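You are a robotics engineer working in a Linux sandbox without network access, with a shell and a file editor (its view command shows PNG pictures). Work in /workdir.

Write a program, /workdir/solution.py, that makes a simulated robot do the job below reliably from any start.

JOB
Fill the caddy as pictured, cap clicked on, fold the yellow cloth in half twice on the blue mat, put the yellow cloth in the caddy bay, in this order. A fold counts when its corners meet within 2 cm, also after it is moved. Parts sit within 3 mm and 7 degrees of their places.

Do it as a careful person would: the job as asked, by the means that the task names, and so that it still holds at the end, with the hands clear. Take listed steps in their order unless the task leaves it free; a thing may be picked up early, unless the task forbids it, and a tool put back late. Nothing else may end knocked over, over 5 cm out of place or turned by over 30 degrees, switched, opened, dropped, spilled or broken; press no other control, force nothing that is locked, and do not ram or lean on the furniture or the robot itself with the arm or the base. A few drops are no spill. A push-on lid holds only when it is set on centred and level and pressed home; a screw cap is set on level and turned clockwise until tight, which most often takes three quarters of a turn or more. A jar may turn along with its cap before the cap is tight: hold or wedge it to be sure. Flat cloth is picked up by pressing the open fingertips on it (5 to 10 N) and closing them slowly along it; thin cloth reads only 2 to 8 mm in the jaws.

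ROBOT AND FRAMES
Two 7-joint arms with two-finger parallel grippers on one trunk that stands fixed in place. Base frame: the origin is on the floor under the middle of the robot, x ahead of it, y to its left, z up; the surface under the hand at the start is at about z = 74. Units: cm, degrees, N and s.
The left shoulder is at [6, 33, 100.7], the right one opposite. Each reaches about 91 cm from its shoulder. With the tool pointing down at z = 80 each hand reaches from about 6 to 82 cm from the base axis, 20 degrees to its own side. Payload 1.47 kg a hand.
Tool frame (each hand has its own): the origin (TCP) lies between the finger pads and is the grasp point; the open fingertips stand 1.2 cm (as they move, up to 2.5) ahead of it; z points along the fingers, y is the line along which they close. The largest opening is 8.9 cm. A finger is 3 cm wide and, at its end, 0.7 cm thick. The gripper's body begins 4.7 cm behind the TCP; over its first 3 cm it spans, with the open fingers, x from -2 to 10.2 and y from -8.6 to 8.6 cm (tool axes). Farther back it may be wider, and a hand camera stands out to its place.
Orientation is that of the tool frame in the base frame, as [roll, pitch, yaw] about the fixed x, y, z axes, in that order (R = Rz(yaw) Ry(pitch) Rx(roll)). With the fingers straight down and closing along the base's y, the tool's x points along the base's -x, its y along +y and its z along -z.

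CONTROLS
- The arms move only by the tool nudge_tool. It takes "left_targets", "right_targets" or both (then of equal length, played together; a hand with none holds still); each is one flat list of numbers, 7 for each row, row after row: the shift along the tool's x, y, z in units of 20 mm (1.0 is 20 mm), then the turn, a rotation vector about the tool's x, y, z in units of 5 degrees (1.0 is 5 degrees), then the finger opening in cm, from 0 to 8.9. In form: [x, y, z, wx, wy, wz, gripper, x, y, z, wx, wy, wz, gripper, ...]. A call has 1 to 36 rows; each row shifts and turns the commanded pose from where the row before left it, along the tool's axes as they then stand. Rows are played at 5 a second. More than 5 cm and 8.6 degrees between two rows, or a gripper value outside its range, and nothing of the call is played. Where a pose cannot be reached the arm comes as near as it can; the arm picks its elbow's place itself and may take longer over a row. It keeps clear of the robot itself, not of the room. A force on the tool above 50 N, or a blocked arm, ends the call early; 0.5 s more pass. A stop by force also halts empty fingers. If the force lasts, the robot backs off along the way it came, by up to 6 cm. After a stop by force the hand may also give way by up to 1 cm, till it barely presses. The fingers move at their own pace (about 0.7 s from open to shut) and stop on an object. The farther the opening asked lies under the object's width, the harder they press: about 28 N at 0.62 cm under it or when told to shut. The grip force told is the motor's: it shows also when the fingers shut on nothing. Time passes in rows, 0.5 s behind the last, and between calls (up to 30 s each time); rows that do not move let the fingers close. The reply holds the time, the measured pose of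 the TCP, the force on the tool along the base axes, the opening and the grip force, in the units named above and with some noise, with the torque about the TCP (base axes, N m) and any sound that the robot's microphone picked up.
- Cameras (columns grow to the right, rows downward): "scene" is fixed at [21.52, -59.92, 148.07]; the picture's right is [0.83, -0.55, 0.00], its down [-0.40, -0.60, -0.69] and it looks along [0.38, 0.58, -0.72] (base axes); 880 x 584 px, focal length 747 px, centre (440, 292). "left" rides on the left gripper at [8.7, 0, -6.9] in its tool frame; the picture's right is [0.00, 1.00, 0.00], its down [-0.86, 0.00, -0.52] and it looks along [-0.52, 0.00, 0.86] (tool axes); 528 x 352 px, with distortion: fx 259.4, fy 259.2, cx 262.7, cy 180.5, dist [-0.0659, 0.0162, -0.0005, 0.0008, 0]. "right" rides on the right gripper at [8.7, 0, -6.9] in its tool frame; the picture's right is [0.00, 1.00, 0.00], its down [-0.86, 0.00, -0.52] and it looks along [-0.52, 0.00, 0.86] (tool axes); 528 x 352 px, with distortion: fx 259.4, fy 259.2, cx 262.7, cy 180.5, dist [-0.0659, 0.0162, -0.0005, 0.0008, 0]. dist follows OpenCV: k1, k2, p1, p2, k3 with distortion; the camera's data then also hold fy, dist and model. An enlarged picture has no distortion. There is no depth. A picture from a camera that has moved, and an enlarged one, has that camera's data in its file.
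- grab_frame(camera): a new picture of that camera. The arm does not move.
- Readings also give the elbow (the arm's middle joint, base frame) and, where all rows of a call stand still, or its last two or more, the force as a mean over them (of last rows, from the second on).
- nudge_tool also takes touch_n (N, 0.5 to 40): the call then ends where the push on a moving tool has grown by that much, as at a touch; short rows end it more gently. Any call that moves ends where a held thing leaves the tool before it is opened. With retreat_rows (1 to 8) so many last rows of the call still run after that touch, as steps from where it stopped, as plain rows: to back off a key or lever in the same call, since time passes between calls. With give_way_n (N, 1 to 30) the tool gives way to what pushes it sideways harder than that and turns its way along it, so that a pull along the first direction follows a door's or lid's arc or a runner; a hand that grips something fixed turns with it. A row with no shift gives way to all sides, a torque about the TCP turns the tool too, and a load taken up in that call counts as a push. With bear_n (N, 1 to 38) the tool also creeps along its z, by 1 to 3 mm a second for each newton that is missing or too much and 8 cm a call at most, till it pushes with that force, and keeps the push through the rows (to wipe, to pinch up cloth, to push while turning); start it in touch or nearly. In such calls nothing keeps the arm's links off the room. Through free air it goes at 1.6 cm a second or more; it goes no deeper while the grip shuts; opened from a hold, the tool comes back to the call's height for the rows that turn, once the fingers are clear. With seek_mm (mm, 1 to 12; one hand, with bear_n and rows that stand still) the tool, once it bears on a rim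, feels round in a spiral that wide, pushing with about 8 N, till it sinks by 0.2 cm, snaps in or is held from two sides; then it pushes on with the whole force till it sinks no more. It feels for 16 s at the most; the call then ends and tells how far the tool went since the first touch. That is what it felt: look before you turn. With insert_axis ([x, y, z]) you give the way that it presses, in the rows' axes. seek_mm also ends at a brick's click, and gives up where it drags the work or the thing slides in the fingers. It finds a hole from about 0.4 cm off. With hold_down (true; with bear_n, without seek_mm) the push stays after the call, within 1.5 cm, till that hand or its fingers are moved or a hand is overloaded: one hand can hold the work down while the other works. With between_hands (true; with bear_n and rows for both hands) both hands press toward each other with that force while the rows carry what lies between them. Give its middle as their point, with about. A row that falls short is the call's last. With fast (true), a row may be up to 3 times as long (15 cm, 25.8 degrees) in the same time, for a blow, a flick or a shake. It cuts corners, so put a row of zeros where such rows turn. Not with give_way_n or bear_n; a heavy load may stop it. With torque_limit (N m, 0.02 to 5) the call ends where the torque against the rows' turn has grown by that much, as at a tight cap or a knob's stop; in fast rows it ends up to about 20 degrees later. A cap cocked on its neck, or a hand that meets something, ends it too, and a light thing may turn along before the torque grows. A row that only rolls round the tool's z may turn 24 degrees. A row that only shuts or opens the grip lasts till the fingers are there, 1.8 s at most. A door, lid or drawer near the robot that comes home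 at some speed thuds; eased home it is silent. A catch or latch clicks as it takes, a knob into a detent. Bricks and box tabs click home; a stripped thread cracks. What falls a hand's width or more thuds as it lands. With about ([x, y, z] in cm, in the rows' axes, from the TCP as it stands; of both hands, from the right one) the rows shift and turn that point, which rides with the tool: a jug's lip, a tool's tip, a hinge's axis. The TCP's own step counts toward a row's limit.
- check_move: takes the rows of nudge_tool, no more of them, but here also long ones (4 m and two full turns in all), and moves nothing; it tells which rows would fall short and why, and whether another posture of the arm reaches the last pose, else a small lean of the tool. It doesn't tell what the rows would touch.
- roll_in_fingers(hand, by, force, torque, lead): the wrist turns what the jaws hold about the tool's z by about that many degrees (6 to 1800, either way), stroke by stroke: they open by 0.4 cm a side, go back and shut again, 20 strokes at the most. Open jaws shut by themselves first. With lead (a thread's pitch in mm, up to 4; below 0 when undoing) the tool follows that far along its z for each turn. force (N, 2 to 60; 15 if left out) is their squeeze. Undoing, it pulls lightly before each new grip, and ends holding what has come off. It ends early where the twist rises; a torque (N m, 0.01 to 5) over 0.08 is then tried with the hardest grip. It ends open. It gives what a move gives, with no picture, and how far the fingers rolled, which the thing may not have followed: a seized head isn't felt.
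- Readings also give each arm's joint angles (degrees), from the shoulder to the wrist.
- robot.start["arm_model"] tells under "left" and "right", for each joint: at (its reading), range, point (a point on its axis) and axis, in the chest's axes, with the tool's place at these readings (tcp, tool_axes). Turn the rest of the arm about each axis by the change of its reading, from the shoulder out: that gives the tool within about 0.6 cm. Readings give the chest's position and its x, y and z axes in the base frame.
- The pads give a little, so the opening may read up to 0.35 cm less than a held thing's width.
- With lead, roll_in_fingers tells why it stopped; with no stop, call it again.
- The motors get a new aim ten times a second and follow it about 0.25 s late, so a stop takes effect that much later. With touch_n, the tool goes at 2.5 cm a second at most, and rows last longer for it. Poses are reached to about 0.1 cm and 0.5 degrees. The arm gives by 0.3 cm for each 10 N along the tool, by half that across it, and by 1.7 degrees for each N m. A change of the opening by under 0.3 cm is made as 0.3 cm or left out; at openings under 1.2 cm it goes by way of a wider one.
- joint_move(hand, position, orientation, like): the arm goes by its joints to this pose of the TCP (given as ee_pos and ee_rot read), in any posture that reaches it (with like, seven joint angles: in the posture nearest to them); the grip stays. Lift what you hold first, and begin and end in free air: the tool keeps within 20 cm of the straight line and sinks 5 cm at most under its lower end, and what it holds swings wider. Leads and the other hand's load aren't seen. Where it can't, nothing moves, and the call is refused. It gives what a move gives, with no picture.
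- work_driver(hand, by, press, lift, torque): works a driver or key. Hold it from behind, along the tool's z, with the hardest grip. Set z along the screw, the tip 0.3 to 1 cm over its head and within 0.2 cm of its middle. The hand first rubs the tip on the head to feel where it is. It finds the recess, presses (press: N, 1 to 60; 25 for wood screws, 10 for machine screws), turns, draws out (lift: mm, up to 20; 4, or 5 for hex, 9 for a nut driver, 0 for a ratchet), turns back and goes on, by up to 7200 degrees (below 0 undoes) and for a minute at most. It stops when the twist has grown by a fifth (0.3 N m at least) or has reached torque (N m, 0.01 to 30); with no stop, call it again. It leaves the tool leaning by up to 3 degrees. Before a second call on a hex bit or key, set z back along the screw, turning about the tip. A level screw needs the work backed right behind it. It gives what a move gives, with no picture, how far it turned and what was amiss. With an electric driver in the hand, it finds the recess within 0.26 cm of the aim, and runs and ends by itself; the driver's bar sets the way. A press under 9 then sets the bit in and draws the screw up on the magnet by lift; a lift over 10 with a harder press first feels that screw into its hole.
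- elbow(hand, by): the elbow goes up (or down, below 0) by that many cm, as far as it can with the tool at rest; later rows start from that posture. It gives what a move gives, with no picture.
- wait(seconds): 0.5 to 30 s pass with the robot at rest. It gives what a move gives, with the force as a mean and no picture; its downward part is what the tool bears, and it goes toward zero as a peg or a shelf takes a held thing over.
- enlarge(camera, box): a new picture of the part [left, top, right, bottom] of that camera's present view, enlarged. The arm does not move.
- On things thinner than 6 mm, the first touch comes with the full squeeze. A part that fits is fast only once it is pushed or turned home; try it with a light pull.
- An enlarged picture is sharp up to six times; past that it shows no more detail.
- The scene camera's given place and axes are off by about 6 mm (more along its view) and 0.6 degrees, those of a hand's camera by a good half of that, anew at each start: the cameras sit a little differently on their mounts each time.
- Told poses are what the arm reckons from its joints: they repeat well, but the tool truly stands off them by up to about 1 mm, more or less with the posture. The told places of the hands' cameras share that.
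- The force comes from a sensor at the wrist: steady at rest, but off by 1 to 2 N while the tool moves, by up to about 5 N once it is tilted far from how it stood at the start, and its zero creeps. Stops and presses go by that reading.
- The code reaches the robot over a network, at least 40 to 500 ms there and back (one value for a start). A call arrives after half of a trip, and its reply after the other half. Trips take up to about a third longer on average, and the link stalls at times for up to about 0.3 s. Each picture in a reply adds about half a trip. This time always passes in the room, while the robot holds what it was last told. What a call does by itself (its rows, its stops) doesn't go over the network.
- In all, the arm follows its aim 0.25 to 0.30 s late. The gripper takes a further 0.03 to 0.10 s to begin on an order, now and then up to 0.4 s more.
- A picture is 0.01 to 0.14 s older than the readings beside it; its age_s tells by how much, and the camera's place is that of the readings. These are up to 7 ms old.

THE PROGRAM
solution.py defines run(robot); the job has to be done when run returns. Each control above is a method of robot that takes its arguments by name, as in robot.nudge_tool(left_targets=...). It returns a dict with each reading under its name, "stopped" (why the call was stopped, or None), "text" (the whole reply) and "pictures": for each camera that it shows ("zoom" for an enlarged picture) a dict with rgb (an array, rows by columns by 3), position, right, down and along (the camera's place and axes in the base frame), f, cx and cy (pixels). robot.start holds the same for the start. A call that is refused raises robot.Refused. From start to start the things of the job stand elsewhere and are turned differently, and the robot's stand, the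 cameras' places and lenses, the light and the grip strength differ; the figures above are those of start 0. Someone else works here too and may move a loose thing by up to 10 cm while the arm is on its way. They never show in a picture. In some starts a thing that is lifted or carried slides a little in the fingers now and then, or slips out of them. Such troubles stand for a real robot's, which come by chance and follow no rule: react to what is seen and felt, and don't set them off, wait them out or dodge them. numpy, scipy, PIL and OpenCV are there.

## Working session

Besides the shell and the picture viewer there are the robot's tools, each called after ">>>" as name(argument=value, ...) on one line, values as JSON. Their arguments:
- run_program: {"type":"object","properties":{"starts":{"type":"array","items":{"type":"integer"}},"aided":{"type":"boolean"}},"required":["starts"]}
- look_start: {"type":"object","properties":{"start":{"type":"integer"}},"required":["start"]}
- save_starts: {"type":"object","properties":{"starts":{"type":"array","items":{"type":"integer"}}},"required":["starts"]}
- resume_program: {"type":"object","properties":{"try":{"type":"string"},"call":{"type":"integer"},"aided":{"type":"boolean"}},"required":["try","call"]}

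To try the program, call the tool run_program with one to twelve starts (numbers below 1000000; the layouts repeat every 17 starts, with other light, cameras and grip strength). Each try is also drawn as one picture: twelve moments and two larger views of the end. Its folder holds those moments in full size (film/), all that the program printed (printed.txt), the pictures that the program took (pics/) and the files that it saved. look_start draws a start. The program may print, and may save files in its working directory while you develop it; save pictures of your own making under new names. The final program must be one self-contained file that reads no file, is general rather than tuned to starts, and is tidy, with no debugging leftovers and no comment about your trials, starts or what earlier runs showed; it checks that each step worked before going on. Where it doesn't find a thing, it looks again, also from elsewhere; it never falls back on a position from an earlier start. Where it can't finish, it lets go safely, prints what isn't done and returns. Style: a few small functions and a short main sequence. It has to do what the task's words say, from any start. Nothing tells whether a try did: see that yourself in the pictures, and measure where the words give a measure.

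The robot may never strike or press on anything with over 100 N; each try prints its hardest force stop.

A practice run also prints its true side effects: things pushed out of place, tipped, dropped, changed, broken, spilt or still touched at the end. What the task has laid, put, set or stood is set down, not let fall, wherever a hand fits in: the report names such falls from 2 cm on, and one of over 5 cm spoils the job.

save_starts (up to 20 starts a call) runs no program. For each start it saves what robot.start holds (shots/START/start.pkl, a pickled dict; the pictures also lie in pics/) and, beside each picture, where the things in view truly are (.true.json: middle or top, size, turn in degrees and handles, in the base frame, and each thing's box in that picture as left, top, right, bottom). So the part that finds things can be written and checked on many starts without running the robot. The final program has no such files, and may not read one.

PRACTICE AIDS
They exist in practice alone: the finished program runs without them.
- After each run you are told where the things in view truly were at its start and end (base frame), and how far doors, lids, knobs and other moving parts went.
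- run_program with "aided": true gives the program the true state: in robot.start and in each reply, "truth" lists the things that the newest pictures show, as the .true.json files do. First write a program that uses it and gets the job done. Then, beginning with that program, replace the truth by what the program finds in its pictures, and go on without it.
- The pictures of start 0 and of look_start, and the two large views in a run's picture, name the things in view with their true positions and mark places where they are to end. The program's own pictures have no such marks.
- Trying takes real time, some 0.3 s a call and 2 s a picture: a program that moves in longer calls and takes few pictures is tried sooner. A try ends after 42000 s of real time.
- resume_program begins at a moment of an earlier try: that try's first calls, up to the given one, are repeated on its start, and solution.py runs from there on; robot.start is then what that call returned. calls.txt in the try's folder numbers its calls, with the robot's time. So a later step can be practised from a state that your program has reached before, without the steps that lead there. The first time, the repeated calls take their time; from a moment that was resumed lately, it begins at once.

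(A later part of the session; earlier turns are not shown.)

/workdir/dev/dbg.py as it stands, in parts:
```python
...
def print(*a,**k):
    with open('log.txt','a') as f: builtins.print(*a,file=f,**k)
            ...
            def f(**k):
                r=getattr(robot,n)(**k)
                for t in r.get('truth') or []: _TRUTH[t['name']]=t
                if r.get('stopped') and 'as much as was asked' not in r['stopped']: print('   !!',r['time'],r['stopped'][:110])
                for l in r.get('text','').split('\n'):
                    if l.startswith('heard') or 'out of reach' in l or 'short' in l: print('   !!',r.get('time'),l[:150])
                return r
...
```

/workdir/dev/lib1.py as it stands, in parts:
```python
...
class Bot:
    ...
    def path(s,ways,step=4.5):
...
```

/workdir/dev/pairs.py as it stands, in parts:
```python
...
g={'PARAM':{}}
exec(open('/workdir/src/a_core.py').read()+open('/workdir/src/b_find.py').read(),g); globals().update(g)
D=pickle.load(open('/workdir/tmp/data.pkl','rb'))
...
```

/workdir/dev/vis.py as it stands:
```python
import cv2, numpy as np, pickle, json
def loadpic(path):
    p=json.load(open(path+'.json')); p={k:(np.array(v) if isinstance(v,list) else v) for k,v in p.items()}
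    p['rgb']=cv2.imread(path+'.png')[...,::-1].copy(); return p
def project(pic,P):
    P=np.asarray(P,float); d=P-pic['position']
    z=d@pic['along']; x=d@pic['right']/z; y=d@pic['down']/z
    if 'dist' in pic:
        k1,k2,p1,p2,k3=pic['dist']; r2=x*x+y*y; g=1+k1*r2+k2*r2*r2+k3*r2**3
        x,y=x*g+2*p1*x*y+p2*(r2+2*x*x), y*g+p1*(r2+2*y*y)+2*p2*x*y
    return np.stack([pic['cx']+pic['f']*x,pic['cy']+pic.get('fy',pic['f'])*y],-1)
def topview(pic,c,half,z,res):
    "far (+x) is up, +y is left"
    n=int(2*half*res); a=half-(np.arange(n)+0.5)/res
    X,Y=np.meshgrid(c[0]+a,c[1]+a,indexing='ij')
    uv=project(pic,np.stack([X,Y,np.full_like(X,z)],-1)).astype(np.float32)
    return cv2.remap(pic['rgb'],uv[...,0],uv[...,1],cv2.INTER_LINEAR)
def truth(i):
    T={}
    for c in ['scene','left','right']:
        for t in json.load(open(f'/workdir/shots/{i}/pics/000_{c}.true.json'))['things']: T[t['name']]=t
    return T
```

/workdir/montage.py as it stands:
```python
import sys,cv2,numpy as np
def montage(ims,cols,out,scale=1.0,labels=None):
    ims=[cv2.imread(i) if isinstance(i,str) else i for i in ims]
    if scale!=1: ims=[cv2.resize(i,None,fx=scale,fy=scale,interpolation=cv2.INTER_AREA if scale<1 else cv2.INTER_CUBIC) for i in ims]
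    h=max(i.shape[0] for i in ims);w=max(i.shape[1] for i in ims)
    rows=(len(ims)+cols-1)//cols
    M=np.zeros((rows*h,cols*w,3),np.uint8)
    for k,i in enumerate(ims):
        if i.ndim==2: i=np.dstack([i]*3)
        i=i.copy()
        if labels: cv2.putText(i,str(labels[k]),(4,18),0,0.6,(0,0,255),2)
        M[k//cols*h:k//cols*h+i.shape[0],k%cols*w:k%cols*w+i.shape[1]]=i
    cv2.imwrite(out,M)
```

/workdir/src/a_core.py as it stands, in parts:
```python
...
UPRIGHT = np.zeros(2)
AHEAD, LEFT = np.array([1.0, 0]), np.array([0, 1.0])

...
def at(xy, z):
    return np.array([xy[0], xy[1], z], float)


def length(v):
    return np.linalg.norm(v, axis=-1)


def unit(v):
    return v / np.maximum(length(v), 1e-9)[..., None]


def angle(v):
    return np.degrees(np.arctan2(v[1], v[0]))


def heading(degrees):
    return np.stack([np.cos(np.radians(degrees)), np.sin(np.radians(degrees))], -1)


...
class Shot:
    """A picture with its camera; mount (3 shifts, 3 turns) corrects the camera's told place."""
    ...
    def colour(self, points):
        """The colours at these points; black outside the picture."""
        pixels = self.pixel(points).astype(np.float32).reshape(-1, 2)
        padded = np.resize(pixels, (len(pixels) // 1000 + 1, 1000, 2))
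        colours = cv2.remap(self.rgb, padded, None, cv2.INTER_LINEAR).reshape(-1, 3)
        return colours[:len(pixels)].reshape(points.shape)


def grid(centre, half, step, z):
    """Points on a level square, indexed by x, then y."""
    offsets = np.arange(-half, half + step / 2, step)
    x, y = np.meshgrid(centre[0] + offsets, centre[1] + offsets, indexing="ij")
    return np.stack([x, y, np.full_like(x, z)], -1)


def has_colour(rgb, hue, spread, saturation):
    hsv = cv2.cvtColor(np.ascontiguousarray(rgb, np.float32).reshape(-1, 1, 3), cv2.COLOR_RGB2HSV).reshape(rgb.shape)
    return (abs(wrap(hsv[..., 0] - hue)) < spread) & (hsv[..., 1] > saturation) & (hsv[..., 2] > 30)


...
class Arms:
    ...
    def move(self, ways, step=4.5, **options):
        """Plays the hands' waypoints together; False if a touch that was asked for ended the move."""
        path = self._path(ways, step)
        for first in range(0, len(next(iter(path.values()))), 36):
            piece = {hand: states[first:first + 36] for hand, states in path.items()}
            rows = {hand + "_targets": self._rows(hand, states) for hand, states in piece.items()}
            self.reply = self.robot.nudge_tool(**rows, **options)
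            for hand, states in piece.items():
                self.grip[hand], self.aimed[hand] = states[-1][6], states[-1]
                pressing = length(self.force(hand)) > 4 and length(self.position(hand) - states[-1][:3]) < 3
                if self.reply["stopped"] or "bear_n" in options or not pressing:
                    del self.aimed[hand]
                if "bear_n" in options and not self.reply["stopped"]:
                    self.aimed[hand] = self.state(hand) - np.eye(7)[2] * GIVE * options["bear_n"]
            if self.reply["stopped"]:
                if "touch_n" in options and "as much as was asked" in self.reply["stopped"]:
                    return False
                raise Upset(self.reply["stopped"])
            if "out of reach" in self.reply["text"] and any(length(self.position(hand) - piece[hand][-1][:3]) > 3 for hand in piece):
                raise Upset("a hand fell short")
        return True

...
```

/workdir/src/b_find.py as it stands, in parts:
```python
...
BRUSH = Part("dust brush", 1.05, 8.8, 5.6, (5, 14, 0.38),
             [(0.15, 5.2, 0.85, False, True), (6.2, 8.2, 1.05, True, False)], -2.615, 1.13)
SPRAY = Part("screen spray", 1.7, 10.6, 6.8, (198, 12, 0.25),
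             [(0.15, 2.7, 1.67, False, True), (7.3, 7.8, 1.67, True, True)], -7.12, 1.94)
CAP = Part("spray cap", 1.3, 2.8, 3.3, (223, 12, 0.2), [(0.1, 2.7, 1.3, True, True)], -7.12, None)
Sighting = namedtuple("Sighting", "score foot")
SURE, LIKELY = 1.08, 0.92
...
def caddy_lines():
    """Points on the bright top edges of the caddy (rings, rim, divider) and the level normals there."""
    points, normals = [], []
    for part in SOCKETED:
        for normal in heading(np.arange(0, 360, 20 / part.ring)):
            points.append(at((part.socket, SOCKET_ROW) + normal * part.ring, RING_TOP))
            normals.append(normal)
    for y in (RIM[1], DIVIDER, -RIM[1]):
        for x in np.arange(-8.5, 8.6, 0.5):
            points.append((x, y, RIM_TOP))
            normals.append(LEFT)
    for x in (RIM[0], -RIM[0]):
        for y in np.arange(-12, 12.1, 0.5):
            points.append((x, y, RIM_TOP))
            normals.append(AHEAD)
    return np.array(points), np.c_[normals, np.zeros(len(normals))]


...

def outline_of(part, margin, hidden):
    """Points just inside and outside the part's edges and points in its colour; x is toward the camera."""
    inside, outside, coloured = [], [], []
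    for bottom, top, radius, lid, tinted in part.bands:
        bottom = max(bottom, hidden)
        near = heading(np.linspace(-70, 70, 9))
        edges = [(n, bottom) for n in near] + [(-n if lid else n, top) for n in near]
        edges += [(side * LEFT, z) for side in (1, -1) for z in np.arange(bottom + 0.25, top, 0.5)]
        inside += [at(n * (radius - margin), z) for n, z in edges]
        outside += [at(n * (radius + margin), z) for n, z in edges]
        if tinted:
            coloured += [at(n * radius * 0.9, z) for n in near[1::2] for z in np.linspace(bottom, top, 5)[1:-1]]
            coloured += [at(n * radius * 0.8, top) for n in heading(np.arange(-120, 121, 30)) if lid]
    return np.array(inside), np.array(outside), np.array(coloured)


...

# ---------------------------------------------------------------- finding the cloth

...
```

```bash
cd /workdir; L(){ sed 's/array//g; s/  */ /g; s/; the commanded pose is now the measured one//; s/Grasp(yaw=//g; s/lean=//g' runs/042_start$1/log.txt | sed -E 's/([0-9]\.[0-9]{2})[0-9]+/\1/g' | grep -v '^left_\|^right_\|^chest' | cut -c1-170; }; for k in 17 18 20 21 23 27; do echo == $k; L $k | sed -n '/PLAN spray cap/,$p' | grep -E "PLAN|down|press|heard" | tr '\n' ';'; echo; done; echo; for k in 17 18 20 21 22 23 24 26 27 28 30 31; do L $k | grep PICK | python3 -c "
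import sys,re,numpy as np
o=[]
for l in sys.stdin:
    m=re.match(r'PICK \w+ (\w+) (\S+) \[(.*?)\] \[\[(.*?)\]',l)
    if m: e=np.array(m.group(3).split(),float)[:2]-np.array(m.group(4).split(','),float)[:2]; o.append('%s %s %.2f'%(m.group(1),m.group(2),np.hypot(*e)))
    else: o.append('none')
print($k,' | '.join(o[:7]))"; done; python3 - <<'E'
import sys,glob; sys.path.insert(0,'/workdir/dev'); sys.path.insert(0,'/workdir')
from vis import *
from montage import montage
P=lambda r,k:[f for f in sorted(glob.glob(f'/workdir/runs/{r}_start{k}/pics/*.png')) if '/000_' not in f]
a=P('042',22); b=P('042',30); c=P('042',31); d=P('042',26); e=P('042',24)
for n,x in zip('abcde',(a,b,c,d,e)): print(n,' '.join(f[-13:-10] for f in x))
E
```

```text
== 17
PLAN spray cap (1.5, 34.21, ([0., 0.]))) (1.42, 27.46, ([0., 0.]))); down [ 0.06 -0.04 0.07] [0. 0.1 1.1] True; press [47.42 -1.24 86.19] [-2.2 -1.9 13. ] False; !! 190.9 heard: snap; press [47.52 -1.03 88.09] [-3.9 -3.4 24.4] True;
== 18
PLAN spray cap (1.08, -47.78, ([ 0., -0.]))) (1.46, 21.11, ([0., 0.]))); down [ 0.01 -0.04 0.96] [ 0.2 -0.2 -0.3] True; press [ 57.66 -22.81 86.21] [ 1.1 -0.1 -0.8] False; !! 189.6 heard: snap; press [ 57.83 -22.73 85.95] [ 0.2 -0.1 7.4] True;
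== 20
PLAN spray cap (1.5, 25.68, ([0., 0.]))) (1.46, 72.27, ([0., 0.]))); down [ 0.03 -0.04 0.91] [-0.6 -0.1 0. ] True; press [ 57.34 -12.02 86.15] [-0.6 0.1 -0.8] False; press [ 57.59 -11.96 86.03] [-2. -0.9 9.6] False; !! 203.6 heard: snap; press [ 57.75 -11.86 87.95] [-4.3 -1.2 21.1] True;
== 21
PLAN spray cap (1.38, 89.27, ([0., 0.]))) (1.4, 75.75, ([0., 0.]))); down [ 0. -0.03 0.03] [ 0.5 -0.4 1. ] True; press [ 55.89 -36.86 86.05] [-2.1 -0.8 12.8] False; !! 156.1 heard: snap; press [ 56.15 -36.84 87.94] [-4.4 0.2 22.4] True;
== 23
PLAN spray cap (1.4, 21.38, ([9.31, 3.65]))) (1.4, 34.33, ([8.26, 5.64]))); down [0.09 0.04 0.02] [-0.5 -0.5 1.3] True; press [ 75.23 -27.76 86.04] [-1.8 -0.1 9.2] False; press [ 75.24 -27.77 86.03] [-1.9 -0.1 10.5] False; !! 166.8 heard: snap; press [ 76.04 -27.21 88.13] [-2.1 0.2 16.4] True;
== 27
PLAN spray cap (1.4, 70.43, ([3.35, 9.42]))) (1.38, 63.45, ([4.47, 8.95]))); down [-0.02 -0.02 0.03] [ 0. -0.3 1.3] True; press [69.64 -5.49 86.11] [-2. -1.2 10.3] False; press [69.66 -5.51 86.11] [-2.2 -0.8 10.4] False; !! 204.8 heard: snap; press [70.16 -4.62 88.11] [-3.6 -0.7 18.7] True;

17 pot 1.22 0.08 | tube 1.1 0.14 | brush 1.29 0.01 | spray 1.05 0.10 | cap 1.2 0.06
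18 pot 1.21 0.07 | tube 1.14 0.06 | brush 1.29 0.04 | spray 1.02 0.03 | cap 1.3 0.05
20 pot 1.22 0.03 | tube 1.23 0.19 | brush 1.29 0.06 | spray 1.07 0.17 | cap 1.21 0.06
21 pot 1.21 0.12 | tube 1.21 0.07 | brush 1.27 0.06 | spray 1.05 0.00 | cap 1.29 0.07
22 pot 1.3 0.02 | tube 1.17 0.10 | brush 1.25 0.11 | brush 1.17 0.02 | brush 1.11 0.02 | brush 1.18 0.06 | brush 1.21 0.01
23 pot 1.18 0.08 | tube 1.17 0.17 | brush 1.26 0.02 | spray 0.99 0.09 | cap 1.21 0.05
24 pot 1.26 0.17 | tube 1.24 0.13 | brush 1.17 0.05 | spray 1.08 0.44 | cap 1.27 0.09 | none | cap 0.89 1.85
26 pot 1.3 0.11 | tube 1.24 0.12 | brush 1.27 0.12 | brush 0.96 43.94 | brush 0.92 47.02 | brush 1.01 43.57 | brush 0.99 43.98
27 pot 1.19 0.03 | tube 1.15 0.02 | brush 1.28 0.02 | spray 0.99 0.13 | cap 1.29 0.08
28 pot 1.3 0.02 | tube 1.2 0.13 | brush 1.12 0.08 | spray 1.12 0.10 | cap 1.27 0.17 | none | none
30 pot 1.25 0.15 | tube 1.16 0.22 | brush 1.22 0.08 | spray 1.03 0.16 | cap 1.24 0.08 | cap 1.24 0.10 | cap 1.24 0.10
31 pot 1.3 0.08 | tube 1.2 0.16 | none | brush 1.07 0.16 | brush 1.08 0.14
a 005 007 010 012 015 017 020 022 026 033 040 042 046 053 059 062 065 072 078 080 083 085 088 090 094 100 102 105 108 114 116 119 122 128 130 133 136
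b 005 007 010 012 015 017 020 022 026 032 039 041 044 047 054 060 062 066 072 079 081 084 087 093 099 102 106 111 115 121 124 130 133 139 143
c 005 008 010 013 015 018 021 023 027 034 041 043 047 054 061 063 067 071 075 081 088 094 105 108 114 122 124 126 129 131 133 135
d 005 007 010 012 015 017 020 022 026 032 039 042 046 053 059 062 066 075 077 080 082 085 087 090 092 095 098 104 107 109 112 114 116 120 126 128 130 133 135 137 141 146 149 151 153 156 158 161
e 005 007 010 012 015 017 020 022 026 032 038 041 044 051 058 060 064 070 077 079 081 084 088 094 102 105 108 114 128 130 133 135 137 141 144 146 149 152 158 160 162 165 167 170 173 176 178 180 184
```

```bash
cd /workdir; python3 - <<'E'
import sys,glob; sys.path.insert(0,'/workdir/dev'); sys.path.insert(0,'/workdir')
from vis import *
from montage import montage
L=[(22,'078'),(22,'080'),(22,'083'),(30,'102'),(30,'106'),(31,'067'),(31,'075'),(31,'081'),(24,'088'),(24,'128'),(26,'077'),(26,'080')]
montage([cv2.imread(f'/workdir/runs/042_start{k}/pics/{n}_right.png') for k,n in L],3,'/workdir/tmp/m.png',1,['%d:%s'%x for x in L])
E
```

```text
(no output)
```

View /workdir/tmp/m.png

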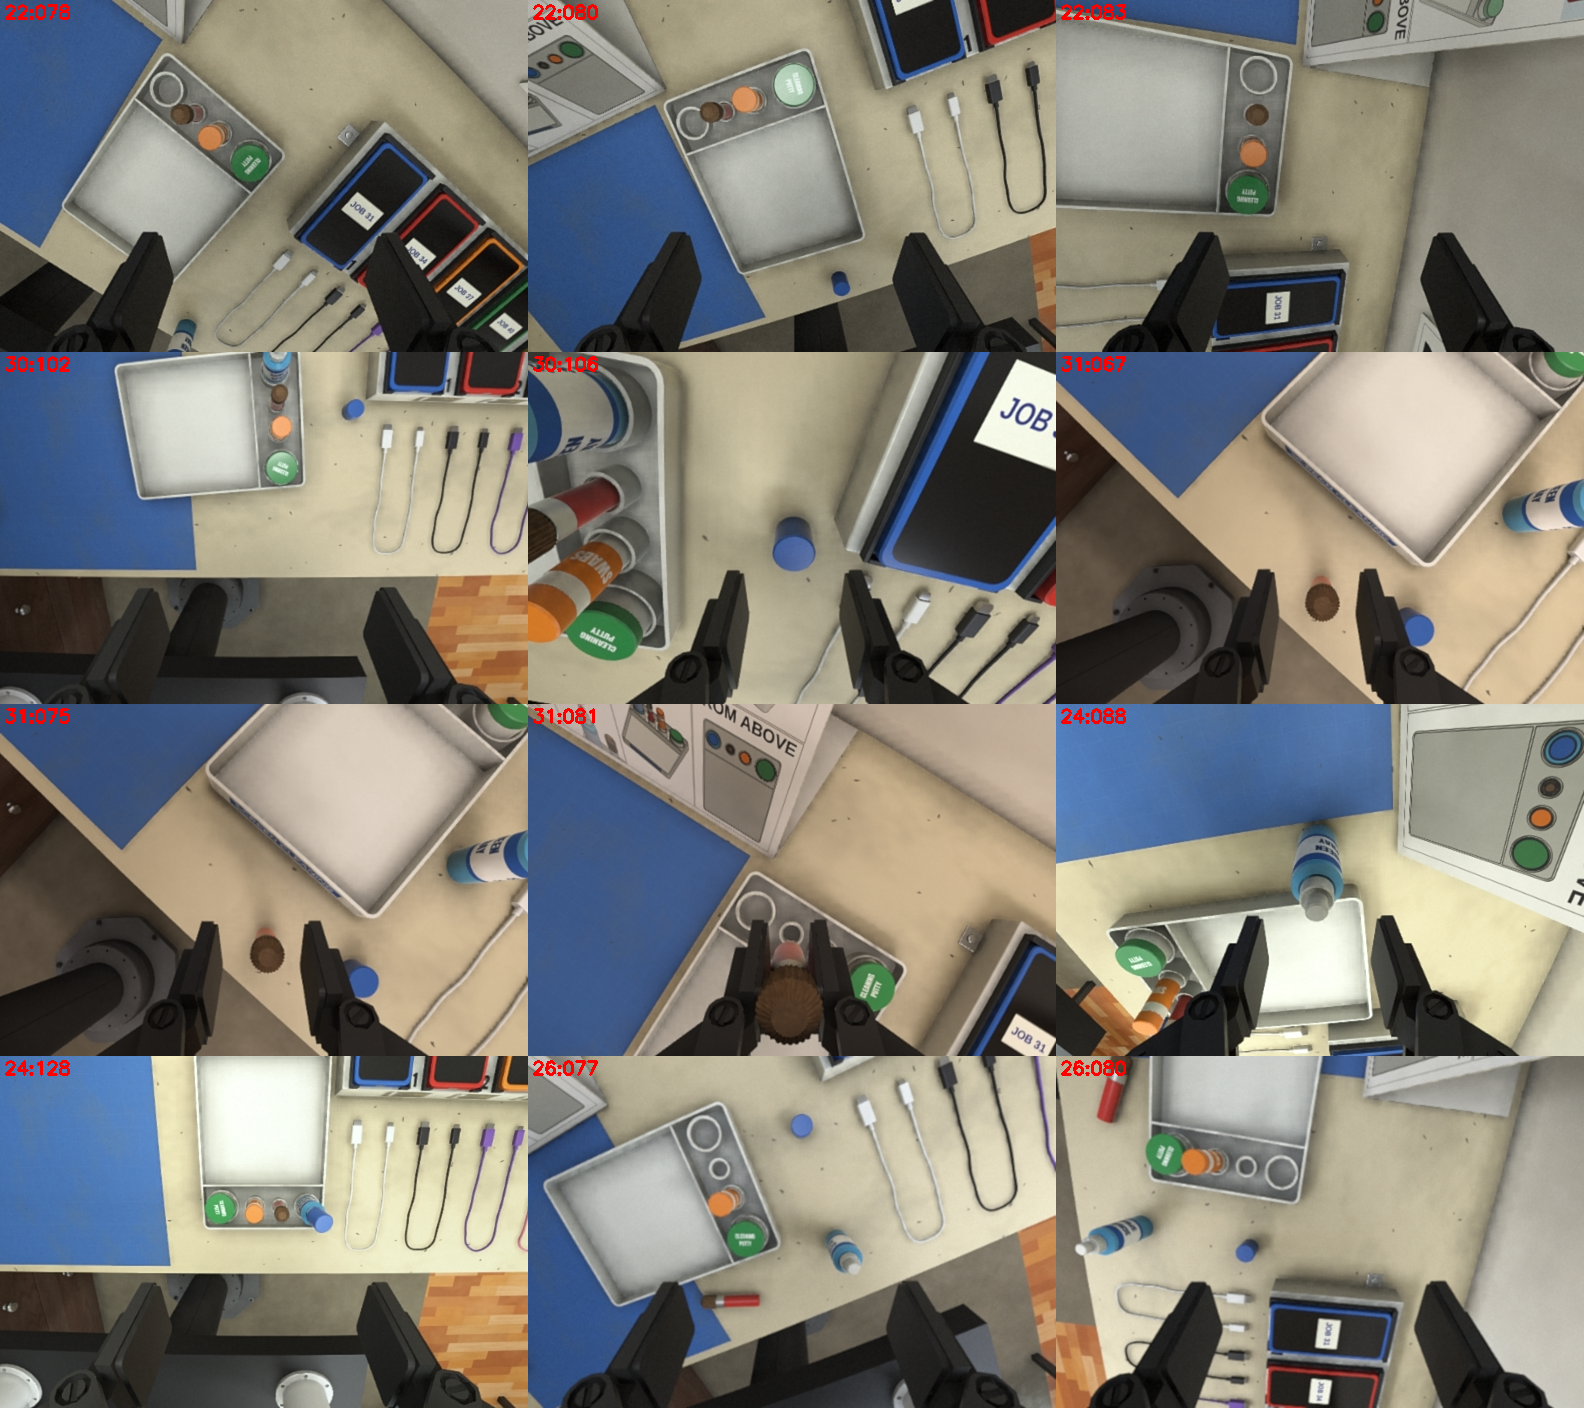

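```bash
cd /workdir; python3 - <<'E'
import sys,glob; sys.path.insert(0,'/workdir/dev'); sys.path.insert(0,'/workdir')
from vis import *
from montage import montage
for k in (0,3,13):
    t=truth(k); m=np.array(t['blue mat']['top'])
    for n,o in t.items():
        if any(w in n for w in ('phone','rack','dock','stand','tray','leaflet')): print(k,n,(np.array(o.get('centre') or o.get('top'))-m).round(1),o.get('size'),o.get('yaw'))
ims=[]
for k,n,m in ((26,'007',(50.2,13.5)),(26,'010',(50.2,13.5)),(22,'083',(60.2,18.5))):
    p=loadpic(f'/workdir/runs/042_start{k}/pics/{n}_right'); im=p['rgb'][...,::-1].copy(); im=cv2.resize(im,None,fx=1.5,fy=1.5)
    for (x,z),col in (((9,0),(0,0,255)),((9,3),(0,255,0)),((27,0),(255,0,0)),((27,9),(255,0,255))):
        P=np.array([[m[0]+x,m[1]+y,74+z] for y in np.arange(-48,-90,-2)]); 
        for u in project(p,P)*1.5: cv2.circle(im,tuple(int(v) for v in u),2,col,-1)
    ims.append(im)
montage(ims,2,'/workdir/tmp/m.png',1,['']*3)
E
```

```text
3 blue cased phone [ 18.  -53.6   4.8] [7.8, 16.4, 1.4] -90.0
3 caddy leaflet [29.7 -1.  13.2] [42.0, 19.3, 26.5] -91.0
```

View /workdir/tmp/m.png

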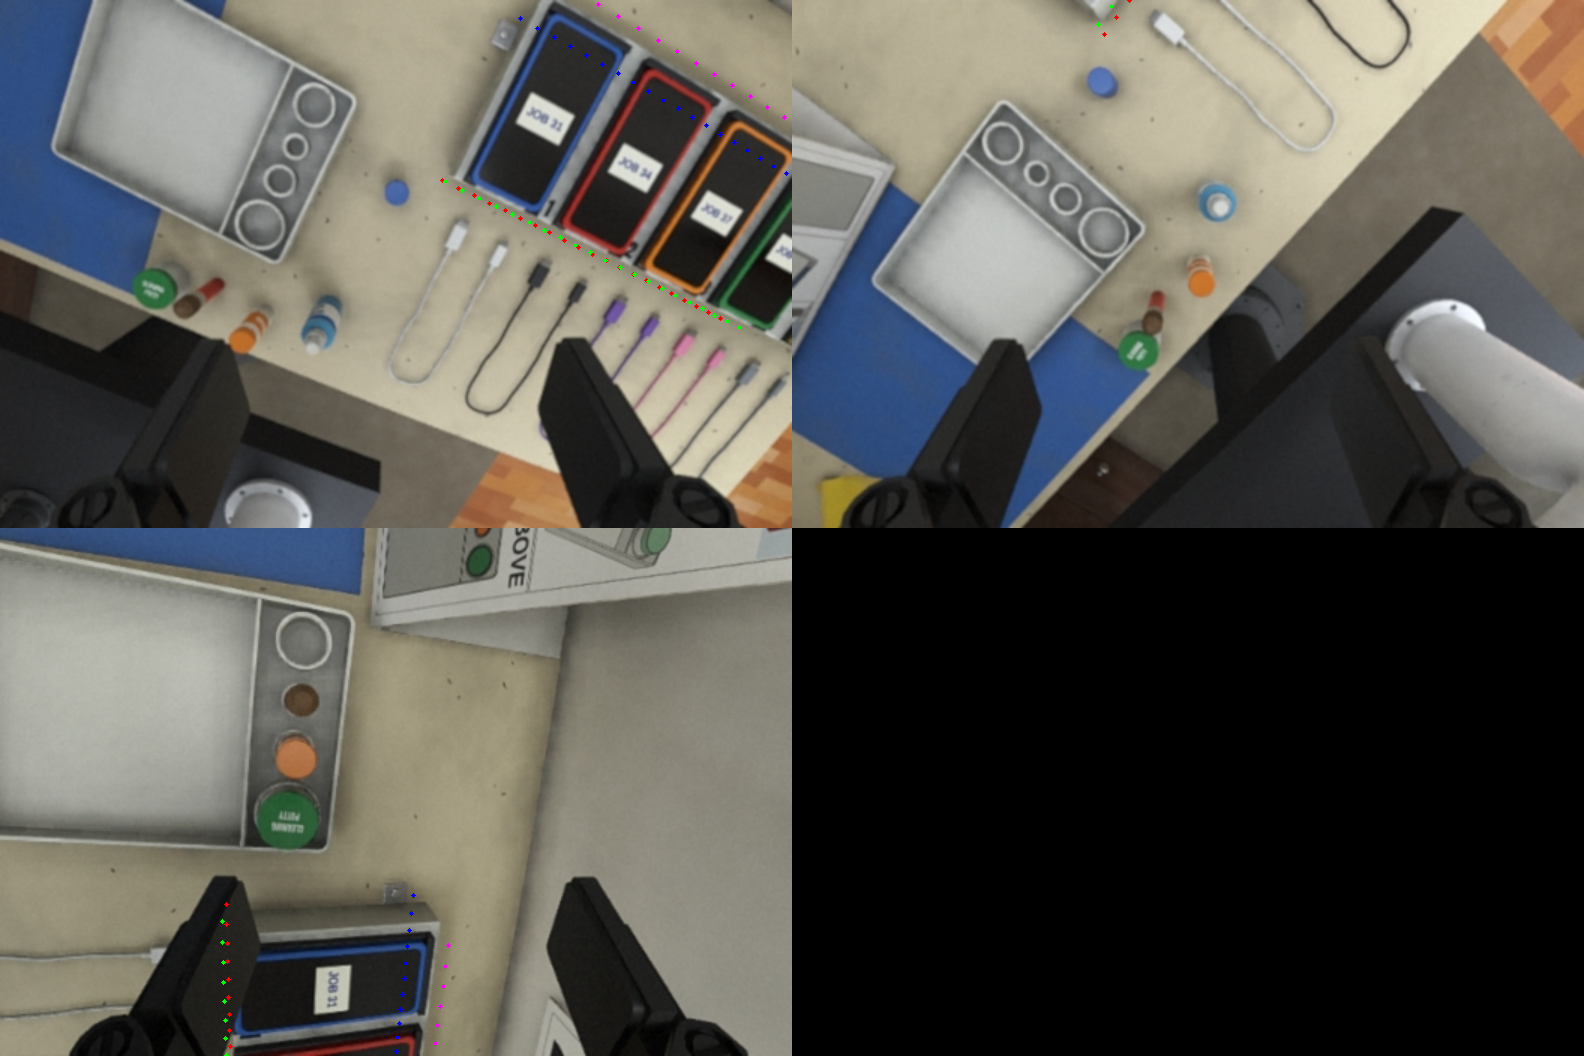

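```bash
cd /workdir; cp src/c_fill.py dev/old_c_fill.txt; python3 - <<'E'
p='src/b_find.py'; s=open(p).read()
i=s.index('def outline_of'); j=s.index('# ---------------------------------------------------------------- finding the cloth')
s=s[:i]+'''def outline_of(part, margin, hidden, lying):
    """Points just inside and outside the part's edges and points in its colour; x is toward the camera."""
    edges, coloured, near = [], [], at_level(heading(np.linspace(-70, 70, 9)))
    for bottom, top, radius, lid, tinted in part.bands:
        bottom = max(bottom, hidden)
        far = -near if lid and not lying else near
        edges += [(n * radius + UP * bottom, -UP if lying else n) for n in near]
        edges += [(n * radius + UP * top, UP if lying else n) for n in far]
        edges += [(n * radius + UP * z, n) for n in at_level([LEFT, -LEFT])
                  for z in np.arange(0.3 if lying and len(part.bands) == 1 else bottom + 0.25, top, 0.5)]
        if tinted:
            coloured += [n * radius * 0.9 + UP * z for n in near[1::2] for z in np.linspace(bottom, top, 5)[1:-1]]
            coloured += [at(n * radius * 0.8, top) for n in heading(np.arange(-120, 121, 30)) if lid and not lying]
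    points, normals = np.array(edges).swapaxes(0, 1)
    return points - margin * normals, points + margin * normals, np.array(coloured)


def colours_on(shot, feet, axes, points):
    """The colours at the model's points for a part at each of these feet and axes, turned toward the camera."""
    sides = unit(np.cross(axes, shot.eye - feet))
    return shot.colour(feet[:, None] + points @ np.stack([np.cross(sides, axes), sides, axes], 1))


def match_part(shot, part, feet, axes, hidden=0):
    """The best of these poses for the part, refined; its lowest cm may be hidden."""
    def edge_steps(feet, axes, margin):
        inside, outside = (colours_on(shot, feet, axes, points) for points in outline_of(part, margin, hidden, lying)[:2])
        return length(np.log(inside + 20) - np.log(outside + 20))

    feet, axes = (values.reshape(-1, 3) for values in np.broadcast_arrays(feet, axes))
    lying = not axes[:, 2].any()
    share = has_colour(colours_on(shot, feet, axes, outline_of(part, 0, hidden, lying)[2]), *part.colour).mean(1)
    if share.max() <= 0.4:
        return Sighting(0, feet[0], axes[0])
    feet, axes, share = (values[share > 0.4] for values in (feet, axes, share))
    score = np.minimum(edge_steps(feet, axes, 0.25) / 0.4, 1).mean(1) + 0.3 * share
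    foot, axis = feet[score.argmax()], axes[score.argmax()]
    for half, step, margin in ((0.4, 0.08, 0.12), (0.12, 0.02, 0.06)):
        turns = angle(axis) + np.linspace(-20, 20, 7) * half
        feet, axes = np.broadcast_arrays(grid(foot, half, step, foot[2])[..., None, :], at_level(heading(turns)) if lying else UP)
        best = np.sqrt(edge_steps(feet.reshape(-1, 3), axes.reshape(-1, 3), margin)).mean(1).argmax()
        foot, axis = feet.reshape(-1, 3)[best], axes.reshape(-1, 3)[best]
    return Sighting(score.max(), foot, axis)


def find_lying(shot, part, places):
    """How the part most likely lies on its side, with its first coloured band over one of these places."""
    places = places + UP * part.radius
    tinted = has_colour(shot.colour(places + unit(shot.eye - places) * part.radius), *part.colour)
    places = np.r_[places[:1], places[tinted][::1 + tinted.sum() // 3000]]
    axes = at_level(heading(np.arange(0, 360, 12)))
    return match_part(shot, part, places[:, None] - axes * sum(part.bands[0][:2]) / 2, axes)


'''+s[j:]
s=s.replace('Sighting = namedtuple("Sighting", "score foot")','Sighting = namedtuple("Sighting", "score foot axis")')
open(p,'w').write(s)
p='src/a_core.py'; s=open(p).read()
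s=s.replace('AHEAD, LEFT = np.array([1.0, 0]), np.array([0, 1.0])','AHEAD, LEFT, UP = np.array([1.0, 0]), np.array([0, 1.0]), np.array([0, 0, 1.0])')
s=s.replace('''def length(v):''','''def at_level(vectors):
    return np.c_[vectors, np.zeros(len(vectors))]


def length(v):''')
s=s.replace('''if "touch_n" in options and "as much as was asked" in self.reply["stopped"]:''','''if "seek_mm" in options or "touch_n" in options and "as much as was asked" in self.reply["stopped"]:''')
open(p,'w').write(s)
p='src/b_find.py'; s=open(p).read()
s=s.replace("np.c_[normals, np.zeros(len(normals))]","at_level(normals)")
open(p,'w').write(s)
E
cat > dev/t_lie.py <<'E'
import sys,glob,time; sys.path.insert(0,'/workdir/dev')
from vis import *
g={'PARAM':{}}
exec(open('/workdir/src/a_core.py').read()+open('/workdir/src/b_find.py').read(),g); globals().update(g)
np.set_printoptions(precision=2,suppress=True,linewidth=200)
for n in ('077','080','082','085','087','090','092'):
    shot=Shot(loadpic(f'/workdir/runs/042_start26/pics/{n}_right'),np.zeros(6))
    feet=grid((48,-15),22,0.3,74).reshape(-1,3); feet=feet[~((feet[:,0]>58)&(feet[:,1]<-34))]
    for part in (BRUSH,SPRAY,CAP):
        t=time.time(); a=match_part(shot,part,feet,UP); b=find_lying(shot,part,feet)
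        print(n,part.name,'%.2f'%a.score,a.foot[:2],'lying %.2f'%b.score,(b.foot+b.axis*part.height/2)[:2],'%.0f'%angle(b.axis),'%.1fs'%(time.time()-t))
E
python3 dev/t_lie.py
```

```text
077 dust brush 0.74 [ 39.02 -11.84] lying 1.15 [ 38.3  -10.72] 68 0.2s
077 screen spray 0.94 [ 40.1  -29.04] lying 0.00 [ 29.88 -37.  ] 0 0.2s
077 spray cap 1.30 [ 56.18 -30.62] lying 1.13 [ 56.27 -30.44] 122 0.6s
080 dust brush 0.64 [ 37.84 -14.06] lying 1.19 [ 37.78 -10.64] 67 0.1s
080 screen spray 1.19 [ 39.48 -28.86] lying 0.84 [ 39.31 -28.72] 27 0.1s
080 spray cap 1.27 [ 55.58 -30.42] lying 1.21 [ 55.75 -30.27] -41 0.1s
082 dust brush 0.92 [ 38.3  -10.82] lying 1.14 [ 38.4 -10.6] 67 0.1s
082 screen spray 0.96 [ 40.16 -28.84] lying 0.00 [ 29.88 -37.  ] 0 0.1s
082 spray cap 1.30 [ 56.2  -30.36] lying 1.16 [ 56.06 -30.25] 142 0.9s
085 dust brush 0.70 [ 39.18 -11.54] lying 1.23 [ 38.22 -10.52] 67 0.1s
085 screen spray 1.02 [ 40.   -28.72] lying 0.60 [ 33.91 -28.39] 174 0.1s
085 spray cap 1.30 [ 56.06 -30.3 ] lying 1.08 [ 56.03 -30.35] 138 0.6s
087 dust brush 0.90 [ 37.66 -12.18] lying 1.11 [ 38.4  -10.83] 68 0.1s
087 screen spray 1.07 [ 40.14 -29.06] lying 0.00 [ 29.88 -37.  ] 0 0.1s
087 spray cap 1.29 [ 56.2  -30.62] lying 1.14 [ 56.21 -30.55] -106 0.9s
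090 dust brush 0.95 [ 38.82 -10.68] lying 1.14 [ 38.1  -10.42] 67 0.1s
090 screen spray 1.09 [ 39.86 -28.64] lying 0.67 [ 39.21 -33.7 ] -93 0.2s
090 spray cap 1.30 [ 55.92 -30.24] lying 1.23 [ 55.85 -30.06] 19 0.9s
092 dust brush 0.71 [ 38.92 -10.98] lying 1.17 [ 38.36 -10.65] 68 0.1s
092 screen spray 0.96 [ 40.12 -28.94] lying 0.68 [ 40.97 -28.48] 34 0.1s
092 spray cap 1.28 [ 56.14 -30.48] lying 1.21 [ 56.13 -30.37] 146 0.6s
```

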